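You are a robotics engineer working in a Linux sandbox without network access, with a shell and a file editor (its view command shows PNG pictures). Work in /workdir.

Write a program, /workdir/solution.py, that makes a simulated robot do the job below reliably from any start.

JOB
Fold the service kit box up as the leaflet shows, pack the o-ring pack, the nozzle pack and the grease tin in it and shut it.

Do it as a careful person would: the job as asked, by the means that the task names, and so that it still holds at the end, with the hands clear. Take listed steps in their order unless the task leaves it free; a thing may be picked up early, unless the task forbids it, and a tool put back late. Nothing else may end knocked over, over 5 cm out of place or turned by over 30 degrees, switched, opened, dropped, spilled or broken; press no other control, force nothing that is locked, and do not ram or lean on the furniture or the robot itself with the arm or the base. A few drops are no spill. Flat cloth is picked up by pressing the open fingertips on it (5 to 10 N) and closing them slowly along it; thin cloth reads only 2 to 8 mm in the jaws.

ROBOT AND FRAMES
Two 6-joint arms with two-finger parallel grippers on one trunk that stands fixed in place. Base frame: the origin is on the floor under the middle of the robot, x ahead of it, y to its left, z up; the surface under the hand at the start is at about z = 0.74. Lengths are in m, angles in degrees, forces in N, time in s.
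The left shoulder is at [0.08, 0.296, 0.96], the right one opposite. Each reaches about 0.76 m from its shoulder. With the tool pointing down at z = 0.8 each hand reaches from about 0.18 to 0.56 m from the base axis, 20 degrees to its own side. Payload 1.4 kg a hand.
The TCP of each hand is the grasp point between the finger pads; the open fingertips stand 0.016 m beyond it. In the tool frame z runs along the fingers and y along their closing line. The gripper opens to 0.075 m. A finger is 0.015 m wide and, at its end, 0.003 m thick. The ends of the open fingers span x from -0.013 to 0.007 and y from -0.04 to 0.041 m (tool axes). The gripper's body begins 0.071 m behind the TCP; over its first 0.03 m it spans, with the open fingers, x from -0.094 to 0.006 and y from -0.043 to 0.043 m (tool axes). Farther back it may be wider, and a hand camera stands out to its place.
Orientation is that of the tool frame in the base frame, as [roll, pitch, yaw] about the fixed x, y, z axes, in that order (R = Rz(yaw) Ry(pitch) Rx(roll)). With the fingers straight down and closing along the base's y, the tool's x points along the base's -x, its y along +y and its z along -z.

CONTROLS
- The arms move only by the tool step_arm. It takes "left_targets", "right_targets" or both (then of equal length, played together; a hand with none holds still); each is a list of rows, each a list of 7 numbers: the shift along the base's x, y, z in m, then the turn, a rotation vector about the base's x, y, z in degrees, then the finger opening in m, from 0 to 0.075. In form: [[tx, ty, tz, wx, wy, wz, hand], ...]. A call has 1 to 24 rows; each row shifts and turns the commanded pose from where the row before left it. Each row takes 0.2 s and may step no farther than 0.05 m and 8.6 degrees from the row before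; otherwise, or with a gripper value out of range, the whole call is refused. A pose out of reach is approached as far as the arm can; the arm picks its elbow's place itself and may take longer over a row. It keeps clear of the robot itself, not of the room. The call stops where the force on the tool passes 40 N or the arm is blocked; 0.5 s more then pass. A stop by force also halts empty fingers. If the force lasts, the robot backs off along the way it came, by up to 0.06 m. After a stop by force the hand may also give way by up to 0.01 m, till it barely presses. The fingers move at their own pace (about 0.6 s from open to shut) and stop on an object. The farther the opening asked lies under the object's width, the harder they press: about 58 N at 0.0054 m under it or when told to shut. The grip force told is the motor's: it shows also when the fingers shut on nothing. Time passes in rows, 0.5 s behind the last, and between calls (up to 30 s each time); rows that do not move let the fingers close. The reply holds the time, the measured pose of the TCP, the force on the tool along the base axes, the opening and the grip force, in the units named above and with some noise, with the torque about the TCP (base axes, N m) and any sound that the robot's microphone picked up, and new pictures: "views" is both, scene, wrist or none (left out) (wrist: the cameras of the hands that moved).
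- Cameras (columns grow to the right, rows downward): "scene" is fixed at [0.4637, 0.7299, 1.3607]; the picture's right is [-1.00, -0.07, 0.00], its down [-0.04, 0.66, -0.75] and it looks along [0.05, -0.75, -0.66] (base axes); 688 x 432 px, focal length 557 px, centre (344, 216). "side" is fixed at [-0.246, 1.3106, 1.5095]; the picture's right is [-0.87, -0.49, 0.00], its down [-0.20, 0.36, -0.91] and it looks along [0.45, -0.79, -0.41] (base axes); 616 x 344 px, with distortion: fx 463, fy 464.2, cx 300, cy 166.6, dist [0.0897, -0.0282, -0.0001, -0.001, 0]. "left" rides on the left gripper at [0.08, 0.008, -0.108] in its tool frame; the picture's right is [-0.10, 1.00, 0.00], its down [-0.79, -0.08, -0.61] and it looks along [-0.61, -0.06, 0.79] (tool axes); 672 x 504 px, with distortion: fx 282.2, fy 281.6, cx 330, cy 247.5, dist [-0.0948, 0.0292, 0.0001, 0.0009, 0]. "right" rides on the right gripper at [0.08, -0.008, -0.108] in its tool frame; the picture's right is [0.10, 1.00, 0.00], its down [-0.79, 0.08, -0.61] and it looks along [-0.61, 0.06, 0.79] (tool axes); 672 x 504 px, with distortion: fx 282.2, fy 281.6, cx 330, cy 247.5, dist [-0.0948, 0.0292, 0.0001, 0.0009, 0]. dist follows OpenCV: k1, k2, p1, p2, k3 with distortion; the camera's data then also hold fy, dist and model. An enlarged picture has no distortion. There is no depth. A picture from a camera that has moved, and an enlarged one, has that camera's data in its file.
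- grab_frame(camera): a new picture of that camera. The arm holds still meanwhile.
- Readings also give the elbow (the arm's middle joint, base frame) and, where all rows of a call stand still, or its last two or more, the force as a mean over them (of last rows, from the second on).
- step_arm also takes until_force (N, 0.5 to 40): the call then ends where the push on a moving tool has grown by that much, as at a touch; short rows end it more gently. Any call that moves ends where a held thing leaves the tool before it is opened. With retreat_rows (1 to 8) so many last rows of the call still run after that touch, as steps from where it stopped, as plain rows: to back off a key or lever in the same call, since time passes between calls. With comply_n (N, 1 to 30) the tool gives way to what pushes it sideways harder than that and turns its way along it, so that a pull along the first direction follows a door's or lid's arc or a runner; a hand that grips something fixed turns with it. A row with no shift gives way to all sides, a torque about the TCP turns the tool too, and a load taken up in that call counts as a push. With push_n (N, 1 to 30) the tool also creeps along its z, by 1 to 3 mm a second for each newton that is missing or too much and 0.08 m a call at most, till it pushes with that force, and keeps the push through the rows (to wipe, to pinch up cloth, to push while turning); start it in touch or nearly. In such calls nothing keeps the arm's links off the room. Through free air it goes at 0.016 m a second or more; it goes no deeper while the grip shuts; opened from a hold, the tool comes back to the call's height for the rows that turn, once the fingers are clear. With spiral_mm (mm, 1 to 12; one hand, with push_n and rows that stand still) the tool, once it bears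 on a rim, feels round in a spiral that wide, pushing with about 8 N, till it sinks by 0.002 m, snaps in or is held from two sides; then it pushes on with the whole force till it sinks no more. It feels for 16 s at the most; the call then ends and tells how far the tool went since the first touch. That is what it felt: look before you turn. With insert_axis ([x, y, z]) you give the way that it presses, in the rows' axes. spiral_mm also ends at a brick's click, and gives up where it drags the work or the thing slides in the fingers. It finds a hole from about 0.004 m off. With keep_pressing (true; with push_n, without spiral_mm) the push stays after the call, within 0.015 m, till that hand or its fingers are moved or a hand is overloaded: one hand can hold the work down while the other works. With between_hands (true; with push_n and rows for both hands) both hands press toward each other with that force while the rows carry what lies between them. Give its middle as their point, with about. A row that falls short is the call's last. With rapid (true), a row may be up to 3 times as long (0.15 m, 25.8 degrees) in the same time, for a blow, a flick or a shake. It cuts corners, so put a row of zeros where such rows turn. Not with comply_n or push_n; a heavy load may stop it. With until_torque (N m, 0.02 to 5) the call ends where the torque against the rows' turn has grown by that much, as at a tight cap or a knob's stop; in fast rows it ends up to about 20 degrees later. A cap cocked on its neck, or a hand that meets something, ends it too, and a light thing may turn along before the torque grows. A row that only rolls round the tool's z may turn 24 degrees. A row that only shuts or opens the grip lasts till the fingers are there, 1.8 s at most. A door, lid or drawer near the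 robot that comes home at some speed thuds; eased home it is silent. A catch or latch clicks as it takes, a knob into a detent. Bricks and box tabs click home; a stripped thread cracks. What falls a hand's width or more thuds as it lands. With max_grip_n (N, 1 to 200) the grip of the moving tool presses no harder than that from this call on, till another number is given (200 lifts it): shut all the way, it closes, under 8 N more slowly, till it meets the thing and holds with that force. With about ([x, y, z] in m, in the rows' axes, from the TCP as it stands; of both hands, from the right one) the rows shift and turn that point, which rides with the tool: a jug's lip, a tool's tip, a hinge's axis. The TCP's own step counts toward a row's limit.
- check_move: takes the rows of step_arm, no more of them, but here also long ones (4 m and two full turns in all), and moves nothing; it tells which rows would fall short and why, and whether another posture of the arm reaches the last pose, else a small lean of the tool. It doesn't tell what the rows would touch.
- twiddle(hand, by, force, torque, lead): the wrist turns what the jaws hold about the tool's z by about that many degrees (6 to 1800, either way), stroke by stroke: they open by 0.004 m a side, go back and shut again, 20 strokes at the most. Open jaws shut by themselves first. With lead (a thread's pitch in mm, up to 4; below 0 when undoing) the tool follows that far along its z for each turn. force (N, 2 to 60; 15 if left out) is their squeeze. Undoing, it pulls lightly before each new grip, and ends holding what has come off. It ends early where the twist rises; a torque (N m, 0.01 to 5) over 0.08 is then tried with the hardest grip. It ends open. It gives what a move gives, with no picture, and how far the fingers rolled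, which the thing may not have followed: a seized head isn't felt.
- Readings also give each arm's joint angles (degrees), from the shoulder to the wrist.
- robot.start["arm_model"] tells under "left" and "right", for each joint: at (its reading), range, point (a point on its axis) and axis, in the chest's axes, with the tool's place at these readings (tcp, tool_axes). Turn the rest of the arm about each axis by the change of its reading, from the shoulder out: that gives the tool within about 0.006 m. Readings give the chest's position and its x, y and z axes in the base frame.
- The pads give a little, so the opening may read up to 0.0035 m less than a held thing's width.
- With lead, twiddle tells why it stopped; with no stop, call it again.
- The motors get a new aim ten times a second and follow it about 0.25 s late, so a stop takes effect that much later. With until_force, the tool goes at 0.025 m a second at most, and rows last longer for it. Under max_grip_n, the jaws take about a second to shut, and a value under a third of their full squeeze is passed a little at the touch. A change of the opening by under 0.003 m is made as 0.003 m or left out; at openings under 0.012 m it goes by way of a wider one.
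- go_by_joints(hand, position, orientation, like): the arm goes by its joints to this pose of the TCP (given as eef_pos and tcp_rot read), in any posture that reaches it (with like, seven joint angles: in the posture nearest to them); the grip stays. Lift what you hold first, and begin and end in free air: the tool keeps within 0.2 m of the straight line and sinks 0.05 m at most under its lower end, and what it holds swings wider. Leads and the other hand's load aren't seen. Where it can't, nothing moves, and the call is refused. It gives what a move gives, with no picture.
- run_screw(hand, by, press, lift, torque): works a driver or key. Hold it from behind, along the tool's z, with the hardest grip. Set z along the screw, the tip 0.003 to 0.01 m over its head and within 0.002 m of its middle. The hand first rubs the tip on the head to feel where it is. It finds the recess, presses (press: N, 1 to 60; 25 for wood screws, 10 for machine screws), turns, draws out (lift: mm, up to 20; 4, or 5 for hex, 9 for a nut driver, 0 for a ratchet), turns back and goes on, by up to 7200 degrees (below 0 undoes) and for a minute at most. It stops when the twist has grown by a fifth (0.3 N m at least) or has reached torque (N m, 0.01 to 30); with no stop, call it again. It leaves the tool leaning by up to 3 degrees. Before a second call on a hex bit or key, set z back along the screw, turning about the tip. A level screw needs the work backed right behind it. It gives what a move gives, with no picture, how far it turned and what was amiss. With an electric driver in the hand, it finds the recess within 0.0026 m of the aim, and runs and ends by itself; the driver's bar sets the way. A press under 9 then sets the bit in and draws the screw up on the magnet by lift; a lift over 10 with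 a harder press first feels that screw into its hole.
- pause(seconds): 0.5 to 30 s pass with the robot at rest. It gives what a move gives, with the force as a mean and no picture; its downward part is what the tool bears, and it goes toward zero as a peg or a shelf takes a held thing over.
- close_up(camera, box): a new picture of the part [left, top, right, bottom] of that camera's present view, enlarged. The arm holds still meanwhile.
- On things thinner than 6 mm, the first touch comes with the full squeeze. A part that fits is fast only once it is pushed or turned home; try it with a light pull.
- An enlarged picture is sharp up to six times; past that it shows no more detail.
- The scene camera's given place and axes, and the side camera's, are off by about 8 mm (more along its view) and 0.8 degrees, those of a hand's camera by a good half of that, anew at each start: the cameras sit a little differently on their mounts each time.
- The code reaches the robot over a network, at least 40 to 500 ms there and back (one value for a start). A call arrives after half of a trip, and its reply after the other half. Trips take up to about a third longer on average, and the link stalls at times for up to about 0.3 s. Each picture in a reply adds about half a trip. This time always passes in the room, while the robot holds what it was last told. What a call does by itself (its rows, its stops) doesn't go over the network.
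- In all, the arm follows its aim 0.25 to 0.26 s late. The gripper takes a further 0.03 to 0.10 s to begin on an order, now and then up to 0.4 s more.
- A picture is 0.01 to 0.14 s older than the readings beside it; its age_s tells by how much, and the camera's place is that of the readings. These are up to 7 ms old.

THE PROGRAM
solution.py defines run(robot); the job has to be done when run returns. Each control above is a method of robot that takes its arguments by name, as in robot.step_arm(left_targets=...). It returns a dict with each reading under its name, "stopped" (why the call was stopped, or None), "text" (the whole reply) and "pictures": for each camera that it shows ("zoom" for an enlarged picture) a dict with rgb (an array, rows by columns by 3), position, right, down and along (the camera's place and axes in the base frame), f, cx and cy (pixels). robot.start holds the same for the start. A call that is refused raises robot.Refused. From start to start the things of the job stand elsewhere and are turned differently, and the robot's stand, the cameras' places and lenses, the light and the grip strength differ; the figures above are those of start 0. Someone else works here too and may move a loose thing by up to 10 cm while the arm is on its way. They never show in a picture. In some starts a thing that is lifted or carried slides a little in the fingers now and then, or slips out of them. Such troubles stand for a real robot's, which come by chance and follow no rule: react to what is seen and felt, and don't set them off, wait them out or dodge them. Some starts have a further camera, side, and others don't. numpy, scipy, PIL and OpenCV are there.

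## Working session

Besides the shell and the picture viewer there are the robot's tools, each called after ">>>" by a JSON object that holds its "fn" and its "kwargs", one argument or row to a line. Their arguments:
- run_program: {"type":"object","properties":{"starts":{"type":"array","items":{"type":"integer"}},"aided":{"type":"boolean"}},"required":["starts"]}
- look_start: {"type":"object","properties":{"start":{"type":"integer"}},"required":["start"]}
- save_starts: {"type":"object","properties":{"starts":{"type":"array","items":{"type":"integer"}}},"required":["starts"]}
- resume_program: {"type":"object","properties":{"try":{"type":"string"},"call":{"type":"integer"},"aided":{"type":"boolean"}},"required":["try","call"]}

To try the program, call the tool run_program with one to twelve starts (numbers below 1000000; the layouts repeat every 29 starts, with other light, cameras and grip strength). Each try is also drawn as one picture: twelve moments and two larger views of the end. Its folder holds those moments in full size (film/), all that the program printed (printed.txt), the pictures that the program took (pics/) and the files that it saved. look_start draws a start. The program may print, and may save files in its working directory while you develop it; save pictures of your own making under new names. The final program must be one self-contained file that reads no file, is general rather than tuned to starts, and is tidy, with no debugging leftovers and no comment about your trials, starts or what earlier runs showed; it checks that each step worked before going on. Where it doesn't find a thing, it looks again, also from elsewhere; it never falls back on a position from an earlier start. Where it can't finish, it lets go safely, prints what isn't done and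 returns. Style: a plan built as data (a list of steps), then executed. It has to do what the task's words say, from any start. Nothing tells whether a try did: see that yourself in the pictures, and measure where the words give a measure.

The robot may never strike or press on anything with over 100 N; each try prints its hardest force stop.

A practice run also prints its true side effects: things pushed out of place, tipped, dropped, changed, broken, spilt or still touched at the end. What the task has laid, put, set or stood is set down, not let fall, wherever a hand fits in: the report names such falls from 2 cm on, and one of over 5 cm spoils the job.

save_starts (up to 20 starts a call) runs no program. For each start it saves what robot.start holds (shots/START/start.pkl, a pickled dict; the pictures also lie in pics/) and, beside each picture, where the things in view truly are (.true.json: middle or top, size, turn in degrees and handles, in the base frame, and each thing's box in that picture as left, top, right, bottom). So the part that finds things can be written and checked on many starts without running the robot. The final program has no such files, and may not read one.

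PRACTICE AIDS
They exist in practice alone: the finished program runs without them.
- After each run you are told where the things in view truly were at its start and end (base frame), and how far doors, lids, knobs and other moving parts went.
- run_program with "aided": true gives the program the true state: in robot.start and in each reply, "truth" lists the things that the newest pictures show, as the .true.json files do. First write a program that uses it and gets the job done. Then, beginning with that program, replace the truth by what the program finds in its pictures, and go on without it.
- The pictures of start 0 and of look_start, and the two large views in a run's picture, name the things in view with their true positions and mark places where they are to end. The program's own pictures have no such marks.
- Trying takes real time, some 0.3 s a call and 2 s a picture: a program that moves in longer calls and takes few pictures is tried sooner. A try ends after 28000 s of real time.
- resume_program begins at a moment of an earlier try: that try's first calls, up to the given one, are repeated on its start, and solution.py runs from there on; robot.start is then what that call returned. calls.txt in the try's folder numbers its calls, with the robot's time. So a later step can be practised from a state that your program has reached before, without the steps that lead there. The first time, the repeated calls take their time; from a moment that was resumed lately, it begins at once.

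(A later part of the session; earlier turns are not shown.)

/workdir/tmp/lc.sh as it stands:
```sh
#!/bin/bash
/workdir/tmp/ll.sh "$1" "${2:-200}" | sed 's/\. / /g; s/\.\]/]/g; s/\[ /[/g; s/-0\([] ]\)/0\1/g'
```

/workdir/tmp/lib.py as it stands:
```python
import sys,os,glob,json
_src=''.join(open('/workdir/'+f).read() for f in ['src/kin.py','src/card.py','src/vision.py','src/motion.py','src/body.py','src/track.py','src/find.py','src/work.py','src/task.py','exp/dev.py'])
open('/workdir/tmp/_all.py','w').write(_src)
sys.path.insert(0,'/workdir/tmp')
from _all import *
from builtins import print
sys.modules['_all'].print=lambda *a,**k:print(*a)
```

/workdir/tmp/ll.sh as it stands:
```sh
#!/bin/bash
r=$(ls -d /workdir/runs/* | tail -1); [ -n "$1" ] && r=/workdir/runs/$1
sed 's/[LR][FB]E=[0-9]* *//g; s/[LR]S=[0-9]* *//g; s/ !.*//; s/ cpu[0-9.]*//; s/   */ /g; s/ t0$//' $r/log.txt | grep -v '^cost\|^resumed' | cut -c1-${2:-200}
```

```bash
cd /workdir; cat src/motion.py src/body.py; cat exp/dev.py
```

```text
# ---------------------------------------------------------------- moving the arms

DOWN = np.diag([-1., 1., -1.])
TIP = np.array([0, 0, .016])
UP = np.array([0, 0, 1.])
OPEN = 0.075


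def leaning(roll=0, pitch=0, yaw=0):
    """Tool axes: fingers down, then pointing to the left by roll and ahead by pitch."""
    return rx(roll) @ ry(-pitch) @ rz(yaw) @ DOWN


def tool_at(R, tips):
    return pose(R, tips - R @ TIP)


def read_pose(reply, hand):
    R = Rotation.from_euler("xyz", reply[hand + "_tcp_rot"], degrees=True).as_matrix()
    return pose(R, reply[hand + "_eef_pos"])


def row_for(d, opening):
    return np.r_[d[:3], np.degrees(d[3:]), np.clip(opening, 0, OPEN)].tolist()


class Trouble(Exception):
    """A step cannot go on as planned."""


class Arm:
    """One arm: its readings, their calibration, and the lead that its soft joints need."""

    FRICTION = np.radians([.43, .45, 1., 1.05, 1.1, .95])
    FRICTION_PER_LOAD = np.radians([0, .16, 0, 0, 0, 0])
    SAG = np.radians([0, -.25, -.15, 0, 0, 0])
    STIFFNESS = np.array([80., 80, 80, 10, 10, 10])
    MOST_LEAD = np.radians(9)
    BACKLASH = np.radians([.13, .1, .04, .06, .07, .08])

    def __init__(self, start, hand):
        self.hand = hand
        self.chain = Chain(start, hand)
        self.side = np.zeros(6)
        self.push = np.zeros(3)
        self.aim = read_pose(start, hand)
        self.aim_known = False
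        self.grip = start[hand + "_opening"]
        self.read(start)
        self.told_mount = inv(self.aim) @ View(start["pictures"][hand]).told
        self.mount = self.told_mount
        self.offsets = np.zeros(6)
        self.base = np.eye(4)
        self.flange = np.eye(4)
        self.shoulder = self.chain.points[0]

    def read(self, reply):
        self.q = self.chain.ik(read_pose(reply, self.hand), np.radians(reply[self.hand + "_joint angles"])[Chain.REAL])
        self.opening = reply[self.hand + "_opening"]
        self.force = np.array(reply[self.hand + "_contact_force"])

    def true_pose(self, q, side=0):
        return self.base @ self.chain.fk(q + self.offsets - side * self.BACKLASH) @ self.flange

    @property
    def T(self):
        return self.true_pose(self.q, self.side)

    @property
    def camera(self):
        return self.T @ self.mount

    def joints_for(self, T, q, lean=25):
        """Joint readings for a true pose, which the tool may miss by this lean."""
        goal = inv(self.base) @ T @ inv(self.flange)
        margins = np.radians([4, 4, 4, np.interp(np.degrees(q[2]), (35, 60), (8, 4)), 4, 4])
        q = self.chain.ik(goal, q + self.offsets, self.chain.limits + self.offsets[:, None] + np.outer(margins, [1, -1]))
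        d = difference(self.chain.fk(q), goal)
        if np.linalg.norm(d[:3]) > .003 or np.degrees(np.linalg.norm(d[3:])) > lean:
            raise Trouble(f"the {self.hand} hand does not reach {T[:3, 3].round(3)}")
        return q - self.offsets

    def reaches(self, *poses):
        try:
            for T in poses:
                self.joints_for(T, self.chain.ik(tool_at(DOWN, (.35, T[1, 3], .85)), self.chain.q0), .5)
        except Trouble:
            return False
        return True

    def stiffness(self, shift):
        """The force that the soft joints give for a shift of the tool."""
        J = self.chain.jacobian(self.q)[1][:3]
        return np.linalg.solve(J / self.STIFFNESS @ J.T, shift)

    def shoulder_load(self, q):
        T, P, A = self.chain.frames(q)
        masses = zip((1, .9, .6, .6), ((P[1] + P[2]) / 2, (P[2] + P[3]) / 2, (P[4] + P[5]) / 2, apply(T, [-.044, 0, -.1])))
        return abs(sum(np.cross(p - P[1], [0, 0, -9.8 * m]) @ A[1] for m, p in masses))

    def lead(self, q, side):
        return side * (self.FRICTION + self.FRICTION_PER_LOAD * self.shoulder_load(q)) + self.SAG

    def aims_along(self, ways):
        """The commanded poses that make the tool follow these waypoints, and the last sides."""
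        q, side, aims = self.q, self.side.copy(), []
        turned = q - side * self.BACKLASH
        for way in ways:
            q = self.joints_for(way.T, q)
            step = q - turned
            moving = np.abs(step) > np.radians(.06)
            side = np.where(step * side > 0, side, np.where(moving, np.sign(step), side))
            turned = np.where(step * side > 0, q, turned)
            extra = self.chain.jacobian(q)[1][:3].T @ way.push / self.STIFFNESS
            extra /= max(np.abs(extra).max() / self.MOST_LEAD, 1)
            side = np.where(~moving & (np.abs(extra) > np.radians(.15)), np.sign(extra), side)
            aims.append(self.chain.fk(q + side * self.BACKLASH + self.lead(q, side) + extra))
        return aims, side

    def steps_along(self, ways, speed):
        steps = [Way(self.T, self.grip, self.push)]
        for way in ways:
            steps += steps[-1].steps_to(way, speed)
        return steps[1:]

    def rows_along(self, steps):
        """The rows of step_arm for these steps, and the sides that they leave the joints on.

        The fingers answer sooner than the arm, so they get their orders a row later.
        """
        aims, side = self.aims_along(steps)
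        rows, last = [], self.aim
        for aim, opening in zip(aims + aims[-1:], [self.grip] + [way.opening for way in steps]):
            d = difference(last, aim)
            n = int(max(np.linalg.norm(d[:3]) / .048, np.degrees(np.linalg.norm(d[3:])) / 8.4)) + 1
            rows += [row_for(d / n, opening)] * n
            last = aim
        return rows, side


class Way:
    """A waypoint: true pose of the tool, finger opening, and the push that it is to give."""

    def __init__(self, T, opening=None, push=(0, 0, 0)):
        self.T, self.opening, self.push = T, opening, np.array(push, float)

    def moved(self, shift, push=(0, 0, 0)):
        return Way(pose(self.T[:3, :3], self.T[:3, 3] + shift), self.opening, push)

    def steps_to(self, other, speed):
        """Waypoints a row apart up to the other, the fingertips going straight."""
        tip = pose(None, TIP)
        d = difference(self.T @ tip, other.T @ tip)
        turn = np.linalg.norm(d[3:])
        opening = self.opening if other.opening is None else other.opening
        n = int(max(max(np.linalg.norm(d[:3]), .1 * turn) / (speed * .2), turn / .11,
                    np.linalg.norm(other.push - self.push) / 4)) + 1
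        return [Way(shifted(self.T @ tip, d * t) @ inv(tip), self.opening + t * (opening - self.opening),
                    self.push + t * (other.push - self.push)) for t in np.arange(1, n + 1) / n]


class Rig:
    """Both arms and the calls to the robot."""

    def __init__(self, robot):
        self.robot = robot
        self.reply = robot.start
        self.arms = {hand: Arm(robot.start, hand) for hand in HANDS}
        self.clicks = 0

    @property
    def troubles(self):
        return Trouble, self.robot.Refused

    def take(self, reply):
        self.reply = reply
        self.clicks += reply["text"].count("click")
        for arm in self.arms.values():
            arm.read(reply)
            if reply["stopped"] or f"{arm.hand} hand out of reach" in reply["text"]:
                arm.aim, arm.side, arm.push, arm.aim_known = read_pose(reply, arm.hand), np.zeros(6), np.zeros(3), False

    def play(self, rows, **options):
        """Give hands their rows, equally many each. Tells how many were played till the end or a stop."""
        played = 0
        while played < min(map(len, rows.values())):
            parts = {hand + "_targets": part[played:played + 24] for hand, part in rows.items()}
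            reply = self.robot.step_arm(**parts, **options)
            last = re.search(r"(?:stopped in|arm can:) row (\d+)", reply["text"])
            count = int(last.group(1)) if last else 24
            for hand, part in rows.items():
                arm = self.arms[hand]
                for row in part[played:played + count]:
                    arm.aim, arm.grip = shifted(arm.aim, np.r_[row[:3], np.radians(row[3:6])]), row[6]
            played += count
            self.take(reply)
            if any(float(short) > .005 for short in re.findall(r"short by ([\d.]+) m", reply["text"])):
                raise Trouble("a hand fell short of its way")
            if reply["stopped"]:
                break
        return played

    def move(self, paths, speed=.1, **options):
        """Take hands through lists of waypoints, together.

        Card that slides out from between open fingers ends a call too; the move then goes on.
        """
        pressing = {hand: [Way(arm.T, arm.grip, arm.push)] for hand, arm in self.arms.items()
                    if hand not in paths and arm.push.any()}
        paths = {hand: self.arms[hand].steps_along(ways, speed) for hand, ways in paths.items()}
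        while True:
            plans = {hand: self.arms[hand].rows_along(ways) for hand, ways in paths.items()}
            count = max(len(rows) for rows, _ in plans.values())
            count += count > 4
            played = self.play({hand: rows + [[0] * 6 + rows[-1][6:]] * (count - len(rows))
                                for hand, (rows, _) in plans.items()}, **options)
            stopped = self.reply["stopped"]
            if not stopped:
                for hand, (_, sides) in plans.items():
                    self.arms[hand].side, self.arms[hand].push = sides, paths[hand][-1].push
            if not stopped or "until_force" in options:
                return
            if "left the tool" not in stopped or all(self.arms[hand].grip == 0 for hand in paths):
                raise Trouble(stopped)
            if pressing:
                self.move(pressing)
            paths = {hand: ways[min(played, len(ways)) - 1:] for hand, ways in paths.items()}

    def go(self, hand, *ways, speed=.1, **options):
        self.move({hand: ways}, speed, **options)

    def reach(self, hand, *ways, speed=.1, within=.0012):
        """Go through free air and correct what the joints' friction leaves at the end."""
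        self.go(hand, *ways, speed=speed)
        for _ in range(4):
            if np.linalg.norm(apply(self.arms[hand].T, TIP) - apply(ways[-1].T, TIP)) < within:
                break
            self.go(hand, ways[-1])

    def follow(self, hand, ways, speed=.04, within=.0015, most=(6, 6, 10)):
        """Go through waypoints against a load, pushing harder where the tool falls behind."""
        arm, more = self.arms[hand], np.zeros(3)
        for way in ways:
            for _ in range(3):
                self.go(hand, Way(way.T, way.opening, way.push + more), speed=speed)
                error = apply(way.T, TIP) - apply(arm.T, TIP)
                more = np.clip(more + .7 * arm.stiffness(error), np.negative(most), most)
                if np.linalg.norm(error) < within:
                    break

    def reset(self, hand, T):
        """Command a pose outright, so that the aim is known again."""
        arm = self.arms[hand]
        aim = arm.chain.fk(arm.joints_for(T, arm.q))
        reply = self.robot.go_by_joints(
            hand=hand, position=aim[:3, 3].tolist(), like=self.reply[hand + "_joint angles"],
            orientation=Rotation.from_matrix(aim[:3, :3]).as_euler("xyz", degrees=True).tolist())
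        arm.aim, arm.side, arm.push, arm.aim_known = aim, np.zeros(6), np.zeros(3), True
        self.take(reply)

    def ease(self):
        """Bring the aims back to where the hands are, so that they push no more."""
        rows = {}
        for hand, arm in self.arms.items():
            rows[hand] = [row_for(difference(arm.aim, arm.chain.fk(arm.q + arm.SAG)) / 6, arm.grip)] * 6
            arm.side, arm.push = np.zeros(6), np.zeros(3)
        self.play(rows)

    def back_off(self, hand):
        """Let go of the card and draw back along the fingers."""
        arm = self.arms[hand]
        self.grip(hand, min(arm.opening + .012 * (arm.opening > .001), OPEN), max_grip_n=200)
        self.play({hand: [row_for(np.r_[-.035 * arm.T[:3, 2] + .012 * UP, 0, 0, 0] / 4, arm.grip)] * 4})

    def grip(self, hand, opening, **options):
        self.play({hand: [row_for(np.zeros(6), opening)] * 2}, **options)


# ---------------------------------------------------------------- the shape of the arms

def block(x, y, z):
    return np.array(np.meshgrid(x, y, z)).reshape(3, -1).T / 1000


def ball(centre, radius):
    d = np.array([v for v in block(*[(-1, 0, 1)] * 3) if v.any()])
    return centre + radius * d / np.linalg.norm(d, axis=1, keepdims=True)


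FINGER_SECTIONS = [(16, -4.3, 2.2), (0, -15, 4.5), (-15, -29, 8), (-31, -48, 15), (-50, -80, 22)]


def hand_parts(opening):
    """Convex pieces of a hand in its tool frame, each as its corners."""
    parts = [block((-94, 7), (-50, 50), (-71, -101)), block((-75, -13), (-31, 31), (-101, -190)),
             block((-14, 90), (-16, 16), (-112, -128)), block((76, 108), (-24, 24), (-108, -138))]
    for s in (1, -1):
        y = s * opening * 500
        sections = [block((x, 7), (y, y + s * thick), z) for z, x, thick in FINGER_SECTIONS]
        parts += [np.vstack(pair) for pair in zip(sections, sections[1:])]
        parts.append(block((-94, 8), (y - s * 3, y + s * 23), (-50, -71)))
    return parts


def beside_hand(way, points):
    """The least distance of points from a hand that comes along its fingers to a waypoint."""
    x, y, z = apply(inv(way.T), points).T * 1000
    levels, flares, thicks = np.array([*FINGER_SECTIONS, (-60, -94, 23)])[::-1].T
    wide = np.maximum(way.opening * 500 + np.interp(z, levels, thicks), 50 * (z < -65))
    gaps = np.max([np.interp(z, levels, flares) - x, x - np.where(z < -100, 108, 8), np.abs(y) - wide], 0)
    return gaps[z < 15].min(initial=100) / 1000


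def arm_parts(arm):
    """Convex pieces of a whole arm in the base frame."""
    _, P, A = arm.chain.frames(arm.q + arm.offsets)
    P = apply(arm.base, P)
    motor = 1.5 * P[4] - .5 * P[5]
    links = [(P[1], .05, P[2], .055), (P[2], .055, P[3], .045), (P[3], .048, motor, .046), (P[4], .042, P[5], .036)]
    return [apply(arm.T, part) for part in hand_parts(arm.opening)] + [
        np.vstack([ball(a, r), ball(b, t)]) for a, r, b, t in links]


def silhouette(view, parts, margin):
    """Mask of the pixels that convex pieces cover."""
    mask = np.zeros(view.rgb.shape[:2], np.uint8)
    for part in parts:
        a, b = np.triu_indices(len(part), 1)
        if apply(inv(view.T), part)[:, 2].min() < .05:
            part = np.vstack([part[a] + t * (part[b] - part[a]) for t in np.linspace(0, 1, 9)])
        p = apply(inv(view.T), part)
        ahead = (p[:, 2] > .01) & (np.hypot(p[:, 0], p[:, 1]) < 2.5 * p[:, 2])
        if ahead.sum() > 2:
            cv2.fillConvexPoly(mask, cv2.convexHull(view.project(part[ahead]).round().astype(np.int32)), 1)
    return cv2.dilate(mask, np.ones((2 * margin + 1,) * 2, np.uint8))

import pickle, os, time, traceback
np.set_printoptions(precision=1,suppress=True,linewidth=200)
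def truth_angles(truth):
    out={}
    for t in truth:
        if 'now' in t and t['name'].startswith('service kit box '):
            n=t['name'][16:].replace('lid wing','wing')
            out[n if n in HINGES else 'tuck' if ('flap' in n or 'tuck' in n) else n]=t['now']
    return out
def truth_box(truth):
    T={t['name']:t for t in truth}; A=[];B=[]
    ref={'':(0,0),' left front ear':(-94.3,109),' right front ear':(-94.3,-109),' left side':(0,109.2),' right side':(0,-109.2),' inner wall':(-143.1,0),' front wall':(-91.9,0),' wall top':(-117.7,0),' back wall':(91.9,0),' left back ear':(91.1,109),' right back ear':(91.1,-109),' lid':(178.3,0),' left lid wing':(181.1,98.8),' right lid wing':(181.1,-98.8)}
    for k,p in ref.items():
        if 'service kit box'+k in T: A.append(complex(*p)/1000); B.append(complex(*T['service kit box'+k]['centre'][:2]))
    A,B=np.array(A),np.array(B); r=((B-B.mean())*np.conj(A-A.mean())).sum(); r/=abs(r); c=B.mean()-r*A.mean()
    return pose(rz(np.degrees(np.angle(r))),[c.real,c.imag,.74])
def overlay(view,box,name=None):
    im=np.ascontiguousarray(view.rgb[...,::-1]); k,P,u,n=visible_edges(view,box); ok=agreement([view],box)
    im[view.hidden>0]=im[view.hidden>0]//2+np.uint8([60,0,0])
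    for p,o in zip(u,ok): cv2.circle(im,(int(p[0]*16),int(p[1]*16)),16,(0,200,0) if o else (0,0,255),-1,cv2.LINE_AA,4)
    if name: cv2.imwrite(name,im)
    return im
def abbr(k): return ''.join(w[0] for w in k.split()).upper()
def short(a): return ' '.join(abbr(k)+f'={v:.0f}' for k,v in a.items() if abs(v)>2.5)
COST={}
import builtins
def print(*a,echo=False):
    with open('log.txt','a') as f: builtins.print(*a,file=f)
    if echo or str(a[0]).startswith(('FAILED','end call')): builtins.print(*a)
class Count:
    def __init__(s,robot,n=0): s.robot=robot; s.n=n; s.start=robot.start; s.Refused=robot.Refused; s.truth={}; s.fresh={}; s.t=0; s.note(robot.start)
    def note(s,r):
        s.t=r.get('time_s',s.t)
        if r.get('truth') and r.get('pictures'):
            s.truth|={t['name']:t for t in r['truth']}; s.fresh|={t['name']:t for t in r['truth']}
    def __getattr__(s,k):
        f=getattr(s.robot,k)
        def g(**kw):
            s.n+=1; t=time.time(); r=f(**kw); s.note(r); c=COST.setdefault(k,[0,0]); c[0]+=1; c[1]+=time.time()-t
            extra=[l[:200] for l in r['text'].split('\n') if not l.startswith(('time','left_','right_','chest','left joints','right joints')) and 'times; it has' not in l and l.strip() and l!='taken' and not l.startswith('stops so far')]
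            if extra: print('  call',s.n,extra)
            return r
        return g
def register_module():
    import sys,types
    m=types.ModuleType(__name__); m.__dict__.update(globals()); sys.modules[__name__]=m
def lean_view(v):
    v=copy.copy(v); v.rgb=cv2.imencode('.png',v.rgb)[1]; v.hidden=cv2.imencode('.png',v.hidden)[1]; v.white=None; v.tints=None; return v
def full_view(v,table=None):
    v=copy.copy(v); v.rgb=cv2.imdecode(v.rgb,1); v.hidden=cv2.imdecode(v.hidden,0); v.white=whiteness(v.rgb); return v
def save(name,job):
    register_module(); r=job.rig.robot; job.rig.robot=None; rep=job.rig.reply; job.rig.reply=None
    for t in job.tips.values():
        for v,_,_ in t: v.tints=v.white=v.rgb=v.hidden=None
    pickle.dump((r.n,job),open(f'ck_{name}.pkl','wb')); job.rig.robot=r; job.rig.reply=rep
class U(pickle.Unpickler):
    def find_class(s,m,n): return globals()[n] if n in globals() and not m.startswith(('numpy','scipy','builtins')) else super().find_class(m,n)
def load(path,robot):
    n,job=U(open('/workdir/runs/'+path,'rb')).load(); job.rig.robot=Count(robot,n); job.rig.reply=robot.start
    if not hasattr(job,'latched'):
        job.latched=('wall top','inner wall') if job.locked() else (); job.trust=1.
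        for t in job.things: t.packed=t.T is not None and job.locked() and np.linalg.norm(t.T[:3,3]-job.box.T[:3,3])<.07
    return job
def resumed(robot):
    if FROM: return FROM,int(FROM.split('_')[-1][:-4])
    """(checkpoint path, step) whose call time matches the start"""
    import glob
    found=[]
    for d in sorted(glob.glob('/workdir/runs/0[6-9]*')+glob.glob('/workdir/runs/1*'))[::-1]:
        if not os.path.exists(d+'/calls.txt'): continue
        for l in open(d+'/calls.txt'):
            w=l.split()
            if len(w)>2 and w[0].isdigit() and abs(float(w[1])-robot.start['time_s'])<6:
                for p in glob.glob(d+'/ck_*.pkl'):
                    n,job=U(open(p,'rb')).load()
                    if n==int(w[0]) and max(np.abs(a.chain.fk(a.q)[:3,3]-robot.start[h+'_eef_pos']).max() for h,a in job.arms.items())<.0015: found.append((p[14:],int(p.split('_')[-1][:-4])))
        if found: return min(found,key=lambda f:f[1])
def load_of(arm):
    qa=arm.chain.ik(arm.aim,arm.q); J=arm.chain.jacobian(arm.q)[1]
    tau=(qa-arm.q-arm.lead(arm.q,arm.side))*arm.STIFFNESS; w=1/(arm.FRICTION*arm.STIFFNESS)
    return np.linalg.lstsq(J[:3].T*w[:,None],tau*w,rcond=None)[0]
def true_place(job):
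    T=job.rig.robot.truth; b=T.get('service kit box')
    if not b: return None
    ax=[T[k]['axis'] for k in T if k.endswith(('front wall','back wall')) and k in job.rig.robot.fresh]
    yaw=np.degrees(np.arctan2(-ax[0][0],ax[0][1])) if ax and not b.get('tilt') else b['yaw']+90
    return np.array(b['centre']),(yaw-yaw_of(job.box.T)+90)%180-90,b.get('tilt')
def report(job,tag):
    r=job.rig.robot; b=job.box
    out=f'{tag} t{r.t:.0f} trust{share(getattr(b,"hits",np.zeros(0))):.2f} box{b.T[:2,3]*1000} {yaw_of(b.T):.1f} {short(b.angles)}'
    p=true_place(job)
    if p:
        ta=truth_angles(r.fresh.values())
        out+=f' || off{(p[0]-b.T[:3,3])[:2]*1000} {p[1]:.1f}'+(f' tilt{p[2]}' if p[2] else '')+' true: '+' '.join(f'{abbr(k)}={v:.0f}' for k,v in ta.items() if abs(v-b.angles[k])>2.5)
        for t in job.things:
            if t.T is not None and t.name in r.fresh:
                c=r.fresh[t.name]; e=(np.array(c['centre'])-t.T[:3,3])[:2]*1000-(p[0]-b.T[:3,3])[:2]*1000; y=0 if t.round else (c['yaw']-yaw_of(t.T)+90)%180-90
                if np.abs(e).max()>3.5 or abs(y)>4 or c.get('tilt'): out+=f' !{t.name[:3]}{e} {y:.0f} m{t.match:.2f} tilt{c.get("tilt")}'
    print(out)
def say(job,tag,h=None,finger=0,cam='scene'):
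    r=job.rig.robot; r.fresh={}; r.grab_frame(camera=cam); out='    '+tag
    if h:
        a=job.arms[h]; out+=f' {job.tip(h,finger)} F{job.frame[:3,:3].T@load_of(a)} o{a.opening*1000:.1f}'
    p=true_place(job); print(out,short(truth_angles(r.fresh.values())),f'box{(p[0]-job.box.T[:3,3])*1000} {p[1]:.0f} t{p[2]}' if p else '')
_follow=follow_card; _look=Job.look; _survey=Job.survey; _find=Thing.find
LOOKS=[]
def follow_card(views,box,before,creases):
    global VIEWS
    LOOKS.append(([lean_view(v) for v in views],copy.deepcopy(box),dict(before),dict(creases))); VIEWS=views; return _follow(views,box,before,creases)
def look(job,creases={}):
    r=job.rig.robot; r.fresh={}; LOOKS.clear(); t=time.process_time()
    try: _look(job,creases); views=VIEWS
    finally:
        register_module(); pickle.dump((LOOKS[:],list(r.fresh.values()),job.things,job.eyes.table),open(f'look_{r.n:04d}.pkl','wb'))
    cv2.imwrite(f'look_{r.n:04d}.jpg',np.hstack([cv2.resize(overlay(v,job.box),(600,int(600*v.size[1]/v.size[0])))[:376] for v in views]))
    report(job,f'  look{r.n}{"x"+str(len(LOOKS)) if len(LOOKS)>1 else ""} cpu{time.process_time()-t:.1f}'); return views
def survey(job,*a):
    try: _survey(job,*a)
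    finally: print('  survey',[len(v) for v in job.looks.values()],[len(v) for v in job.tips.values()],getattr(job,'misfits',np.zeros(0))*1000)
    report(job,'  surveyed')
def find(t,views,centre,reach):
    ok=_find(t,views,centre,reach)
    if len(views)==1 or reach>.2: print(f'    {t.name} m{t.match:.2f}',t.T[:3,3]*1000 if ok else None,f'{yaw_of(t.T):.0f}' if ok else '')
    return ok
_hold=Job.check_hold
def check_hold(job,hand):
    t=job.held[hand]; r=job.rig.robot; r.fresh={}; r.grab_frame(camera=hand); c=r.fresh.get(t.name); a=job.arms[hand]; p=true_place(job)
    if c: print(f'    held {t.name[:3]} o{a.opening*1000:.1f} at',(np.array(c['centre'])-apply(a.T,TIP)-(p[0]-job.box.T[:3,3] if p else 0))*1000,f'yaw{(c["yaw"]-yaw_of(a.T)+90)%180-90:.0f} tilt{c.get("tilt")}')
    _hold(job,hand)
Job.check_hold=check_hold; Job.look=look; Job.survey=survey; Thing.find=find
_first=first_to_do
def first_to_do(step):
    s=_first(step)
    if s is not step and not any(n is s or not n.done() for n in s.needs): print('  >',s.name)
    return s
UNTIL=FROM=None
def run(robot):
    t0=time.time()
    if robot.start['time_s']>1: path,first=resumed(robot); job=load(path,robot); print('resumed',path,echo=True)
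    else: job=Job(Count(robot)); first=0
    steps=plan(job)
    for k,step in list(enumerate(steps))[first:UNTIL]:
        save(k,job)
        if not step.done(): print(f'[{k}] {step.name} call {job.rig.robot.n} real{time.time()-t0:.0f}')
        try: carry_out(job,step)
        except job.rig.troubles as e: print('FAILED',step.name,e); break
    else: save(k+1,job); print('end call',job.rig.robot.n,f'real{time.time()-t0:.0f}')
    job.withdraw(); print('cost',{k:(n,round(t)) for k,(n,t) in COST.items()})
def snap(job,tag,cam='scene',hand=None,size=.05):
    r=job.rig.robot
    if hand: pts=apply(job.arms[hand].T,TIP)+block(*[(-1000,1000)]*3)*size
    else: pts=extent(job.box,size)
    v=job.eyes.take(cam,pts); cv2.imwrite(f's_{r.n:04d}_{tag}.jpg',v.rgb[...,::-1]); return v
```

```bash
cd /workdir; tmp/lc.sh 088_start4 | tail -40 | cut -c1-330; echo; tmp/lc.sh 088_start13 | cut -c1-330| sed -n '/\[4\]/,/\[6\]/p;/\[13\]/,$p'
```

```text
[9] fold the left back ear in call 289 real692
 look315 t619 trust0.91 box[366.9 -10 ] 1.2 || off[-8.9 5 ] 1.0 true: 
[10] fold the right front ear in call 315 real776
 look344 t690 trust0.93 box[367.4 -7.6] 1.0 || off[-8.4 4.6] 0.7 true: 
[11] fold the right back ear in call 344 real866
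 look373 t762 trust0.95 box[366.9 -6.8] 1.1 || off[-7.9 4.8] 0.6 true: 
[12] turn the front to the left call 373 real963
 look390 t791 trust0.94 box[384.4 47.1] -90.5 || off[-10.4 3.9] 1.1 true: 
[13] lift the front wall call 390 real1024
 look425 t863 trust0.94 box[383.3 46.6] -90.4 FW=15 || off[-10.3 4.4] 1.0 true: 
[14] bend the front wall's top call 425 real1124
 look459 t938 trust0.94 box[387.2 46.7] -90.2 FW=19 WT=58 || off[-10.2 4.3] 0.8 true: IW=1
[15] lock the front wall call 459 real1248
 call 502 ['heard: click, click']
 look531x2 t1035 trust0.87 box[389.5 47.4] -90.0 FW=91 WT=87 IW=93 || off[-9.5 4.6] 0.5 true:
[16] raise the back wall and fold the left wing call 531 real1390
 > bring the left wing within reach
 look547 t1063 trust0.90 box[364.1 118.2] -90.0 FW=90 WT=87 IW=93 || off[-11.1 3.8] 0.6 true:
 look577 t1129 trust0.88 box[364.1 116.3] -90.1 FW=90 WT=87 IW=93 BW=32 LW=87 || off[-11.1 4.7] 0.7 true:
[17] fold the right wing call 577 real1503
 > bring the right wing within reach
 look591 t1150 trust0.89 box[400.3 137.9] -90.3 FW=90 WT=87 IW=93 BW=31 LW=87 || off[-11.3 5.1] 0.8 true:
 call 603 ["right hand out of reach, approached as far as the arm can: row 2 (row 2: the arm would meet the robot's body; short by 0.009 m and 3.0 degrees)"]
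Trouble while trying to fold the right wing: a hand fell short of its way
 look616 t1190 trust0.89 box[399.9 136.2] -90.1 FW=89 WT=87 IW=93 BW=31 LW=88 || off[-10.9 4.8] 0.7 true:
 call 628 ["right hand out of reach, approached as far as the arm can: row 2 (row 2: the arm would meet the robot's body; short by 0.006 m and 2.0 degrees)"]
Trouble while trying to fold the right wing: a hand fell short of its way
 look641 t1232 trust0.89 box[401.1 134.8] -90.2 FW=89 WT=87 IW=93 BW=31 LW=87 || off[-11.1 5.2] 0.8 true:
 call 653 ["right hand out of reach, approached as far as the arm can: row 3 (row 3: the arm would meet the robot's body; short by 0.014 m and 5.0 degrees)"]
Trouble while trying to fold the right wing: a hand fell short of its way
 look666 t1276 trust0.90 box[401.5 131.8] -90.1 FW=90 WT=87 IW=93 BW=31 LW=87 || off[-10.5 5.2] 0.7 true:
 call 678 ["right hand out of reach, approached as far as the arm can: row 2 (row 2: the arm would meet the robot's body; short by 0.004 m and 1.0 degrees)"]
 call 679 ["right hand out of reach, approached as far as the arm can: row 1 (row 1: the arm would meet the robot's body; short by 0.015 m and 5.0 degrees)"]
Trouble while trying to fold the right wing: a hand fell short of its way
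 look692 t1319 trust0.90 box[402.2 128 ] -90.1 FW=90 WT=87 IW=93 BW=31 LW=87 || off[-11.2 5 ] 0.6 true:
 call 704 ["right hand out of reach, approached as far as the arm can: row 2 (row 2: the arm would meet the robot's body; short by 0.004 m and 1.0 degrees)"]
 call 705 ["right hand out of reach, approached as far as the arm can: row 1 (row 1: the arm would meet the robot's body; short by 0.014 m and 5.0 degrees)"]
Trouble while trying to fold the right wing: a hand fell short of its way
 look718 t1361 trust0.89 box[402.7 126.6] -90.0 FW=90 WT=86 IW=93 BW=31 LW=87 || off[-10.7 5.4] 0.6 true:
FAILED fold the right wing cannot fold the right wing

[4] lift the right side call 161 real300
 call 184 ['stopped in row 4 (right hand): the force on the tool passed its limit at 40 N (the readings are from after the stop); the commanded pose is now the measured one']
Trouble while trying to lift the right side: stopped in row 4 (right hand): the force on the tool passed its limit at 40 N (the readings are from after the stop); the commanded pose is now the measure
 look198 t307 trust1.00 box[369.3 -14.6] 2.0 || off[4.7 6.6] 1.4 true: 
 look236 t395 trust1.00 box[368.7 -19.4] 1.5 || off[4.3 7.4] 1.4 true: 
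[5] lift the left side call 236 real445
 look270 t500 trust0.93 box[370 -19.8] 1.6 || off[5 6.8] 1.3 true: 
[7] stand the left side up call 270 real585
 look294 t569 trust0.85 box[367 -17.7] 1.4 || off[5 6.7] 1.5 true: 
[8] fold the left front ear in call 294 real664
 look314 t634 trust0.87 box[367.7 -20.9] 1.4 || off[5.3 6.9] 1.4 true: 
[9] fold the left back ear in call 314 real740
 look338 t704 trust0.89 box[367.4 -22.3] 1.4 || off[4.6 7.3] 1.5 true: 
[10] fold the right front ear in call 338 real825
 look360 t770 trust0.91 box[367.3 -19.4] 1.3 || off[4.7 7.4] 1.6 true: 
[11] fold the right back ear in call 360 real909
 look381 t836 trust0.93 box[366.9 -18.1] 1.6 || off[5.1 7.1] 1.3 true: 
[12] turn the front to the left call 381 real1014
 look400 t870 trust0.93 box[383.4 45.9] -90.9 IW=3 || off[2.6 7.1] 1.5 true: IW=0
[13] lift the front wall call 400 real1055
[13] lift the front wall call 400 real1055
 look429 t940 trust0.93 box[382.8 45.1] -91.0 FW=15 || off[2.2 6.9] 1.6 true: 
 look429 t940 trust0.93 box[382.8 45.1] -91.0 FW=15 || off[2.2 6.9] 1.6 true: 
[14] bend the front wall's top call 429 real1144
[14] bend the front wall's top call 429 real1144
 look461 t1016 trust0.93 box[385.7 47.3] -90.9 FW=11 WT=67 || off[2.3 6.7] 1.5 true: 
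 look461 t1016 trust0.93 box[385.7 47.3] -90.9 FW=11 WT=67 || off[2.3 6.7] 1.5 true: 
[15] lock the front wall call 461 real1252
[15] lock the front wall call 461 real1252
 call 502 ['stopped in row 2 (left hand): the force on the tool passed its limit at 40 N (the readings are from after the stop); the commanded pose is now the measured one']
 call 502 ['stopped in row 2 (left hand): the force on the tool passed its limit at 40 N (the readings are from after the stop); the commanded pose is now the measured one']
 look578x3 t1202 trust0.79 box[390.1 61.5] -91.0 FW=13 WT=54 IW=78 || off[2.9 7.5] 1.6 true: WT=155 IW=23
 look578x3 t1202 trust0.79 box[390.1 61.5] -91.0 FW=13 WT=54 IW=78 || off[2.9 7.5] 1.6 true: WT=155 IW=23
 call 622 ['heard: click, click']
 call 622 ['heard: click, click']
 look650 t1320 trust0.75 box[394.7 55.4] -91.3 FW=47 WT=88 IW=93 || off[2.3 6.6] 1.3 true: WT=107 IW=74
 look650 t1320 trust0.75 box[394.7 55.4] -91.3 FW=47 WT=88 IW=93 || off[2.3 6.6] 1.3 true: WT=107 IW=74
 call 662 ['heard: click, click']
 call 662 ['heard: click, click']
 look719 t1424 trust0.74 box[397.1 54.9] -91.4 FW=49 WT=88 IW=93 || off[2.9 7.1] 1.4 true: WT=107 IW=74
 look719 t1424 trust0.74 box[397.1 54.9] -91.4 FW=49 WT=88 IW=93 || off[2.9 7.1] 1.4 true: WT=107 IW=74
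 call 729 ['heard: click, click']
 call 729 ['heard: click, click']
 look790 t1528 trust0.74 box[401.6 53.7] -91.3 FW=49 WT=88 IW=94 || off[2.4 7.3] 1.3 true: WT=107 IW=74
 look790 t1528 trust0.74 box[401.6 53.7] -91.3 FW=49 WT=88 IW=94 || off[2.4 7.3] 1.3 true: WT=107 IW=74
 call 801 ['heard: click, click']
 call 801 ['heard: click, click']
 look862 t1635 trust0.73 box[405.5 53.3] -91.1 FW=49 WT=88 IW=94 || off[2.5 7.7] 1.1 true: WT=107 IW=74
 look862 t1635 trust0.73 box[405.5 53.3] -91.1 FW=49 WT=88 IW=94 || off[2.5 7.7] 1.1 true: WT=107 IW=74
FAILED lock the front wall cannot lock the front wall
FAILED lock the front wall cannot lock the front wall
```

```bash
cd /workdir; tmp/lc.sh 088_start17 | cut -c1-330; cat src/kin.py | sed -n 1,130p
```

```text
[0] find the blank call 0 real0
 survey [4, 4] [0, 0] [0.1 0.2 0.2 0.2 0.6 0.4 0.1 0.3]
 surveyed t36 trust0.00 box[291.9 -2.1] 12.5 || off[-2.9 6.1] 0.9 true: 
[1] find the things to pack call 27 real73
 o-ring pack m0.82 [435 292 740] 168
 nozzle pack m0.70 [483 -164 740] 37
 grease tin m0.79 [331 -246 740] 0
[2] lay the blank straight call 30 real77
 > clear the blank's way
 nozzle pack m0.83 [482 -164 740] 36
 held noz o35.5 at [-0.7 3 2.6] yaw2 tilt0
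 held noz o35.5 at [1.2 5.6 1.1] yaw1 tilt1
 look52 t65 trust0.99 box[291.9 -2.5] 12.4 || off[-2.9 6.5] 0.9 true: 
 call 61 ["left hand out of reach, approached as far as the arm can: row 4 (row 4: the arm would meet the robot's body; short by 0.005 m and 2.0 degrees)"]
 call 62 ["left hand out of reach, approached as far as the arm can: row 1 (row 1: the arm would meet the robot's body; short by 0.004 m and 2.0 degrees)"]
 call 64 ["left hand out of reach, approached as far as the arm can: row 1 (row 1: the arm would meet the robot's body; short by 0.009 m and 2.0 degrees)"]
Trouble while trying to lay the blank straight: a hand fell short of its way
 look76 t96 trust0.99 box[291.8 -2.4] 12.5 || off[-2.8 6.4] 0.9 true: 
 look90 t122 trust1.00 box[367.3 2.1] 9.9 || off[-3.3 7.9] 1.0 true: 
 look107 t149 trust1.00 box[367.4 0.4] 6.6 || off[-3.4 7.6] 0.9 true: 
 look125 t177 trust1.00 box[371.5 0.3] 2.6 || off[-3.5 7.7] 0.9 true: 
[3] calibrate close to the blank call 125 real219
 > make room for folding
 o-ring pack m0.94 [436 294 740] 168
 held o-r o43.5 at [-5.5 -3.1 -0.8] yaw0 tilt0
 held o-r o43.5 at [-5.3 -0.5 -2 ] yaw1 tilt0
 look154 t211 trust1.00 box[371.4 0.3] 2.6 || off[-3.4 7.7] 0.9 true: 
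 > make room for folding
 grease tin m0.91 [332 -247 740] 0
 held gre o45.2 at [-1.6 1.3 1.4] yaw27 tilt0
 held gre o45.2 at [-0.6 2 0 ] yaw26 tilt1
 look176 t236 trust1.00 box[371.3 0.4] 2.6 || off[-3.3 7.6] 0.9 true: 
 survey [12, 12] [1, 1] [0.4 0.3 0.5 0.5 0.3 0.5 0.2 0.6 1.4 0.2 0.6 0.2 0.7 0.4 0.4 0.6 0.7 0.4 0.4 0.9 0.7 0.5 0.6 0.6]
 surveyed t289 trust1.00 box[370.5 -0.1] 2.6 || off[-2.5 8.1] 0.8 true: 
 look218 t289 trust1.00 box[370.5 0 ] 2.6 || off[-2.5 8 ] 0.8 true: 
[4] lift the right side call 218 real332
 look257 t375 trust1.00 box[370 -1.6] 2.5 || off[-2 8.6] 0.9 true: 
 look297 t460 trust1.00 box[369.5 -3.8] 2.3 || off[-2.5 7.8] 1.1 true: 
 look338 t547 trust1.00 box[369.5 -6.6] 1.9 || off[-2.5 8.6] 0.9 true: 
 look377 t631 trust1.00 box[369.1 -10.4] 1.3 || off[-2.1 8.4] 0.9 true: 
 look416 t716 trust1.00 box[369.1 -11.5] 0.6 || off[-2.1 8.5] 1.1 true: 
FAILED lift the right side cannot lift the right side
import copy
import re
from collections import Counter, namedtuple
from contextlib import suppress
from functools import partial

import numpy as np
import cv2
from scipy.ndimage import map_coordinates
from scipy.optimize import least_squares
from scipy.spatial.transform import Rotation

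HANDS = ("left", "right")
SIGN = {"left": 1, "right": -1}
OTHER = {"left": "right", "right": "left"}


def rotvec(v):
    return cv2.Rodrigues(np.asarray(v, float))[0]


def logrot(R):
    return Rotation.from_matrix(R).as_rotvec()


def rx(deg):
    return rotvec([np.radians(deg), 0, 0])


def ry(deg):
    return rotvec([0, np.radians(deg), 0])


def rz(deg):
    return rotvec([0, 0, np.radians(deg)])


def cosd(deg):
    return np.cos(np.radians(deg))


def sind(deg):
    return np.sin(np.radians(deg))


def pose(R=None, p=(0, 0, 0)):
    T = np.eye(4)
    if R is not None:
        T[:3, :3] = R
    T[:3, 3] = p
    return T


def yaw_of(T):
    return np.degrees(np.arctan2(T[1, 0], T[0, 0]))


def inv(T):
    return pose(T[:3, :3].T, -T[:3, :3].T @ T[:3, 3])


def apply(T, p):
    return np.asarray(p, float) @ T[:3, :3].T + T[:3, 3]


def turn_about(point, axis, rad):
    R = rotvec(np.asarray(axis, float) * rad)
    return pose(R, point - R @ point)


def unit(v):
    v = np.asarray(v, float)
    return v / np.linalg.norm(v)


def difference(A, B):
    """Shift and rotation vector that lead from pose A to pose B."""
    return np.r_[B[:3, 3] - A[:3, 3], logrot(B[:3, :3] @ A[:3, :3].T)]


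def shifted(T, d):
    return pose(rotvec(d[3:]) @ T[:3, :3], T[:3, 3] + d[:3])


class Chain:
    """Kinematics of one arm, from the model that the robot reports."""

    REAL = [0, 1, 3, 4, 5, 6]

    def __init__(self, start, hand):
        m = start["arm_model"][hand]
        chest = pose(np.array(start["chest axes"]).T, start["chest position"])
        self.q0 = np.radians(np.array(m["at"])[self.REAL])
        self.limits = np.radians(np.array(m["range"])[self.REAL])
        self.points = apply(chest, np.array(m["point"])[self.REAL])
        self.axes = np.array([unit(chest[:3, :3] @ m["axis"][i]) for i in self.REAL])
        tool = Rotation.from_matrix(np.array(m["tool_axes"]).T).as_matrix()
        self.tool = chest @ pose(tool, m["tcp"])

    def frames(self, q):
        T, points, axes = np.eye(4), [], []
        for point, axis, dq in zip(self.points, self.axes, q - self.q0):
            points.append(apply(T, point))
            axes.append(T[:3, :3] @ axis)
            T = T @ turn_about(point, axis, dq)
        return T @ self.tool, np.array(points), np.array(axes)

    def fk(self, q):
        return self.frames(q)[0]

    def jacobian(self, q):
        T, points, axes = self.frames(q)
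        return T, np.vstack([np.cross(axes, T[:3, 3] - points).T, axes.T])

    def ik(self, goal, q, limits=None):
        """Joint angles for a pose. At a joint's limit the tool leans rather than miss its place."""
        low, high = (self.limits if limits is None else limits).T
        weight = np.array([1, 1, 1, .03, .03, .03])
        q = np.clip(q, low, high)
        for _ in range(60):
            T, J = self.jacobian(q)
            e = difference(T, goal) * weight
            J = J * weight[:, None]
            for _ in range(2):
                dq = np.linalg.solve(J.T @ J + 1e-6 * np.eye(6), J.T @ e)
                J = J * ~((q <= low) & (dq < 0) | (q >= high) & (dq > 0))
            if np.abs(dq).max() < 2e-5:
                break
            q = np.clip(q + dq * min(1, .3 / np.abs(dq).max()), low, high)
        return q
```

```bash
cd /workdir; ls runs/088_start4 | head -80 | tr '\n' ' '; sed -n 590,606p runs/088_start4/calls.txt | cut -c1-250; cat tmp/dry2.py; grep -n BOARD src/*.py
```

```text
calls.txt ck_0.pkl ck_1.pkl ck_10.pkl ck_11.pkl ck_12.pkl ck_13.pkl ck_14.pkl ck_15.pkl ck_16.pkl ck_17.pkl ck_2.pkl ck_3.pkl ck_4.pkl ck_5.pkl ck_6.pkl ck_7.pkl ck_8.pkl ck_9.pkl film film.png log.txt look_0054.jpg look_0054.pkl look_0070.jpg look_0070.pkl look_0085.jpg look_0085.pkl look_0109.jpg look_0109.pkl look_0133.jpg look_0133.pkl look_0175.jpg look_0175.pkl look_0208.jpg look_0208.pkl look_0245.jpg look_0245.pkl look_0266.jpg look_0266.pkl look_0289.jpg look_0289.pkl look_0315.jpg look_0315.pkl look_0344.jpg look_0344.pkl look_0373.jpg look_0373.pkl look_0390.jpg look_0390.pkl look_0425.jpg look_0425.pkl look_0459.jpg look_0459.pkl look_0531.jpg look_0531.pkl look_0547.jpg look_0547.pkl look_0577.jpg look_0577.pkl look_0591.jpg look_0591.pkl look_0616.jpg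 look_0616.pkl look_0641.jpg look_0641.pkl look_0666.jpg look_0666.pkl look_0692.jpg look_0692.pkl look_0718.jpg look_0718.pkl pics printed.txt solution.py 590 1150.0 s close_up
591 1150.3 s close_up
592 1153.5 s step_arm
593 1155.3 s step_arm
594 1156.4 s step_arm
595 1157.4 s step_arm
596 1158.5 s step_arm
597 1159.5 s step_arm
598 1160.7 s step_arm
599 1162.0 s step_arm
600 1167.5 s step_arm
601 1168.7 s step_arm
602 1170.0 s step_arm
603 1171.0 s step_arm
604 1172.8 s step_arm
605 1174.0 s step_arm
606 1175.5 s step_arm
"""Dry run of the folding steps: python dry2.py homex [dx dy dyaw]"""
import dry
from dry import *
SWEEP=[]; STAND=[]
_check=dry.check
def check2(rig):
    _check(rig)
    for a in rig.arms.values():
        parts=arm_parts(a)
        for p in parts[:14]:
            s=hull(p)[1]; SWEEP.append(s[s[:,2]<TABLE+.024])
        s=np.vstack([hull(p)[1] for p in parts]); s=s[(s[:,2]<.875)&(s[:,0]>.33)]
        if len(s): note('stand',s[:,1].min()+.415,a.hand)
        s=np.vstack([hull(p)[1] for p in parts]); s=s[(s[:,2]<.772)]
        if len(s): note('shirt',.32-s[:,1].max(),a.hand)
        s=np.vstack([hull(p)[1] for p in parts]); note('leaf',(.643+(s[:,2]-.74)*.3-s[:,0]).min(),a.hand)
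dry.check=check2
def main(hx,dx=0,dy=0,dyaw=0,quiet=False):
    n,job=U(open('/workdir/runs/054_start12/ck_5.pkl','rb')).load(); job.rig.robot=Robot()
    job.seen=dict.fromkeys(HINGES,0.); job.latched=(); [setattr(t,"packed",False) for t in job.things]; job.home=pose(None,(0,0,TABLE)); job.box=Box(pose(rz(dyaw),(hx+dx,dy,TABLE)))
    for a in job.arms.values(): a.aim_known=True
    def carry(self,hand,target,lift=.006):
        b0=self.box.T; _carry(self,hand,pose(target[:3,:3]@rz(dyaw),target[:3,3]+[dx,dy,0]),lift); m=pose(None,(.058,0,0)); d=difference(b0@m,self.box.T@m)
        for t in np.linspace(0,1,12): SWEEP.append(outline_points(Box(shifted(b0@m,d*t)@inv(m),self.box.angles)))
    A.Folder.carry=carry
    for k,step in enumerate(plan(job)):
        if k<4 or step.done(): continue
        for need in step.needs:
            if need.name.startswith('bring') and not job.lies_at(need.act.args[0],.001) and not job.box.angles['lid']>50: need.act(); job.park(*HANDS)
        if step.name.startswith('pack'): continue
        t=getattr(A,'CLOCK',0); A.STEP=k
        if os.environ.get('ONLY') and str(k) not in os.environ['ONLY'].split(','): dry.check=lambda r:None; dry.SKIP=True
        else: dry.check=check2; dry.SKIP=False
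        try: step.act(); job.park(*HANDS)
        except Trouble as e: print('TROUBLE',step.name,e,traceback.format_exc().split('\n')[3:7:2]); job.park(*HANDS)
        SWEEP.append(outline_points(job.box))
        if quiet:
            for key in [key for key,(v,w) in LOG.items() if v>(.004 if key[0]=='j' else .004) or key=='table']: del LOG[key]
        if LOG or not quiet: dry.rep(None,None,f'{k} {step.name} {A.CLOCK-t:.0f}s')
    return job
_carry=A.Folder.carry
if __name__=='__main__':
    job=main(*map(float,sys.argv[1:])); print('time',A.CLOCK); pickle.dump(dry.PAIRS,open('/workdir/tmp/pairs.pkl','wb'))
    P=np.vstack(SWEEP); P=P[P[:,2]<TABLE+.024]; h=cv2.convexHull(np.float32(P[:,:2]-job.home[:2,3])*1000)
    print(cv2.approxPolyDP(h,4,True)[:,0].round().tolist())
src/find.py:5:BOARD = block((-150, 145), (-450, 450), (780, 830))
src/find.py:112:        parts = [BOARD, *[part for arm in self.rig.arms.values() for part in arm_parts(arm)]]
src/task.py:27:    return np.hypot(np.maximum(points[:, 0] - BOARD[:, 0].max(), 0), np.maximum(points[:, 2] - BOARD[:, 2].max(), 0)).min() > .026
```

```bash
cd /workdir; cat tmp/dry.py; grep -h "robot's body" runs/0[5-8]*/log.txt | wc -l; grep -l "robot's body" runs/0[5-8]*/log.txt
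```

```text
"""Offline dry run: python dry.py exp/eNN.py  (kinematics and clearances only)"""
import sys
from lib import *
import _all as A
from scipy.spatial import ConvexHull
def hull(part):
    h=ConvexHull(part); e={tuple(sorted((a,b))) for s in h.simplices for a,b in ((s[0],s[1]),(s[1],s[2]),(s[0],s[2]))}
    pts=np.vstack([np.linspace(part[a],part[b],int(np.linalg.norm(part[a]-part[b])/.012)+2) for a,b in e])
    return h.equations,pts,part.mean(0),np.linalg.norm(part-part.mean(0),axis=1).max()
def gap(a,b):
    if np.linalg.norm(a[2]-b[2])>a[3]+b[3]+.08: return .08
    return min((b[1]@a[0][:,:3].T+a[0][:,3]).max(1).min(),(a[1]@b[0][:,:3].T+b[0][:,3]).max(1).min())
NAMES=['rail','body','stalk','cam']+['f+']*4+['b+']+['f-']*4+['b-']+['upper','fore','wrist','w2']
LOG={}; PAIRS=[]; SKIP=False
def note(k,v,what):
    if k not in LOG or v<LOG[k][0]: LOG[k]=(v,what)
def check(rig):
    P={h:arm_parts(a) for h,a in rig.arms.items()}; H={h:[hull(p) for p in P[h]] for h in P}
    for i,a in enumerate(H['left']):
        for j,b in enumerate(H['right']): note('arms',gap(a,b),NAMES[i]+'/'+NAMES[j])
    for h in P:
        for n,p in zip(NAMES,P[h]):
            if n[0]!='f' or n=='fore': note('table',p[:,2].min()-TABLE,h+n)
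            if n not in('upper','fore'):
                s=hull(p)[1]; d=np.hypot(np.maximum(s[:,0]-.145,0),np.maximum(s[:,2]-.83,0))
                note('board',d.min()-(.022 if n not in('cam','stalk') else .005),h+n)
        a=rig.arms[h]; room=np.degrees(np.minimum(a.q-a.chain.limits[:,0],a.chain.limits[:,1]-a.q)); note('joint '+h,room.min()/1000,room.argmin()+1)
class Robot:
    Refused=Exception
    def __init__(s,start=None): s.start=start
    def pause(s,**k): return dict(text='',stopped=None)
    def grab_frame(s,**k): return dict(text='',stopped=None,truth=[])
def move(self,paths,speed=.1,**o):
    dense={h:self.arms[h].steps_along(w,speed) for h,w in paths.items()}
    plans={h:self.arms[h].rows_along(w) for h,w in dense.items()}
    n=max(map(len,dense.values()))
    for k in range(n):
        for h,d in dense.items():
            a=self.arms[h]; w=d[min(k,len(d)-1)]; a.side=np.zeros(6); a.q=a.joints_for(w.T,a.q); a.opening=a.grip=w.opening; a.push=w.push; note('lean '+h,.025-np.linalg.norm(difference(a.T,w.T)[3:])*.0573,'')
        if k%3==0 or k==n-1:
            check(self)
            if not SKIP:
                q={h:a.q for h,a in self.arms.items()}
                for a in self.arms.values():
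                    e=a.chain.jacobian(a.q)[1][:3].T@a.push/a.STIFFNESS; a.q=a.q+e/max(np.abs(e).max()/a.MOST_LEAD,1)
                H={h:[hull(p) for p in arm_parts(a)] for h,a in self.arms.items()}
                g,w=min((gap(a,b),NAMES[i]+'/'+NAMES[j]) for i,a in enumerate(H['left']) for j,b in enumerate(H['right'])); note('aims',g,w)
                PAIRS.append((getattr(A,'STEP',0),g,w,{h:(a.chain.fk(a.q),a.opening) for h,a in self.arms.items()}))
                for h in q: self.arms[h].q=q[h]
    for h in paths: self.arms[h].aim=self.arms[h].chain.fk(self.arms[h].q)
    A.CLOCK=getattr(A,'CLOCK',0)+n*.2+1.2
    return True
def grip(self,h,o,**k): self.arms[h].grip=o; self.arms[h].opening=max(o,.002)
def rep(rig,box,tag,*a,**k):
    print(tag,' '.join(f'{k}={25-v*1000 if k[:4]=="lean" else v*1000:.0f}({w})' for k,(v,w) in LOG.items() if v<(.012 if k[0]=="j" else .05 if k in("arms","aims") else .0245))); LOG.clear()
A.Rig.reset=lambda s,h,T:None; A.Rig.take=lambda s,r:r; A.Rig.move=move; A.Rig.grip=grip; A.rep=rep; A.save=lambda *a:None; A.zoom=lambda *a:None; A.handzoom=A.zoom; A.tbox=lambda rig,box,*a,**k:box; A.DRY=True
if hasattr(A,'Folder'): A.Folder.look=lambda self,*a,**k:None
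if __name__=='__main__':
    exec(open('/workdir/'+sys.argv[1]).read(),A.__dict__); A.run(Robot()); rep(None,None,'end'); print('time',A.CLOCK)
15
runs/061_start4/log.txt
runs/088_start1/log.txt
runs/088_start17/log.txt
runs/088_start3/log.txt
runs/088_start4/log.txt
```

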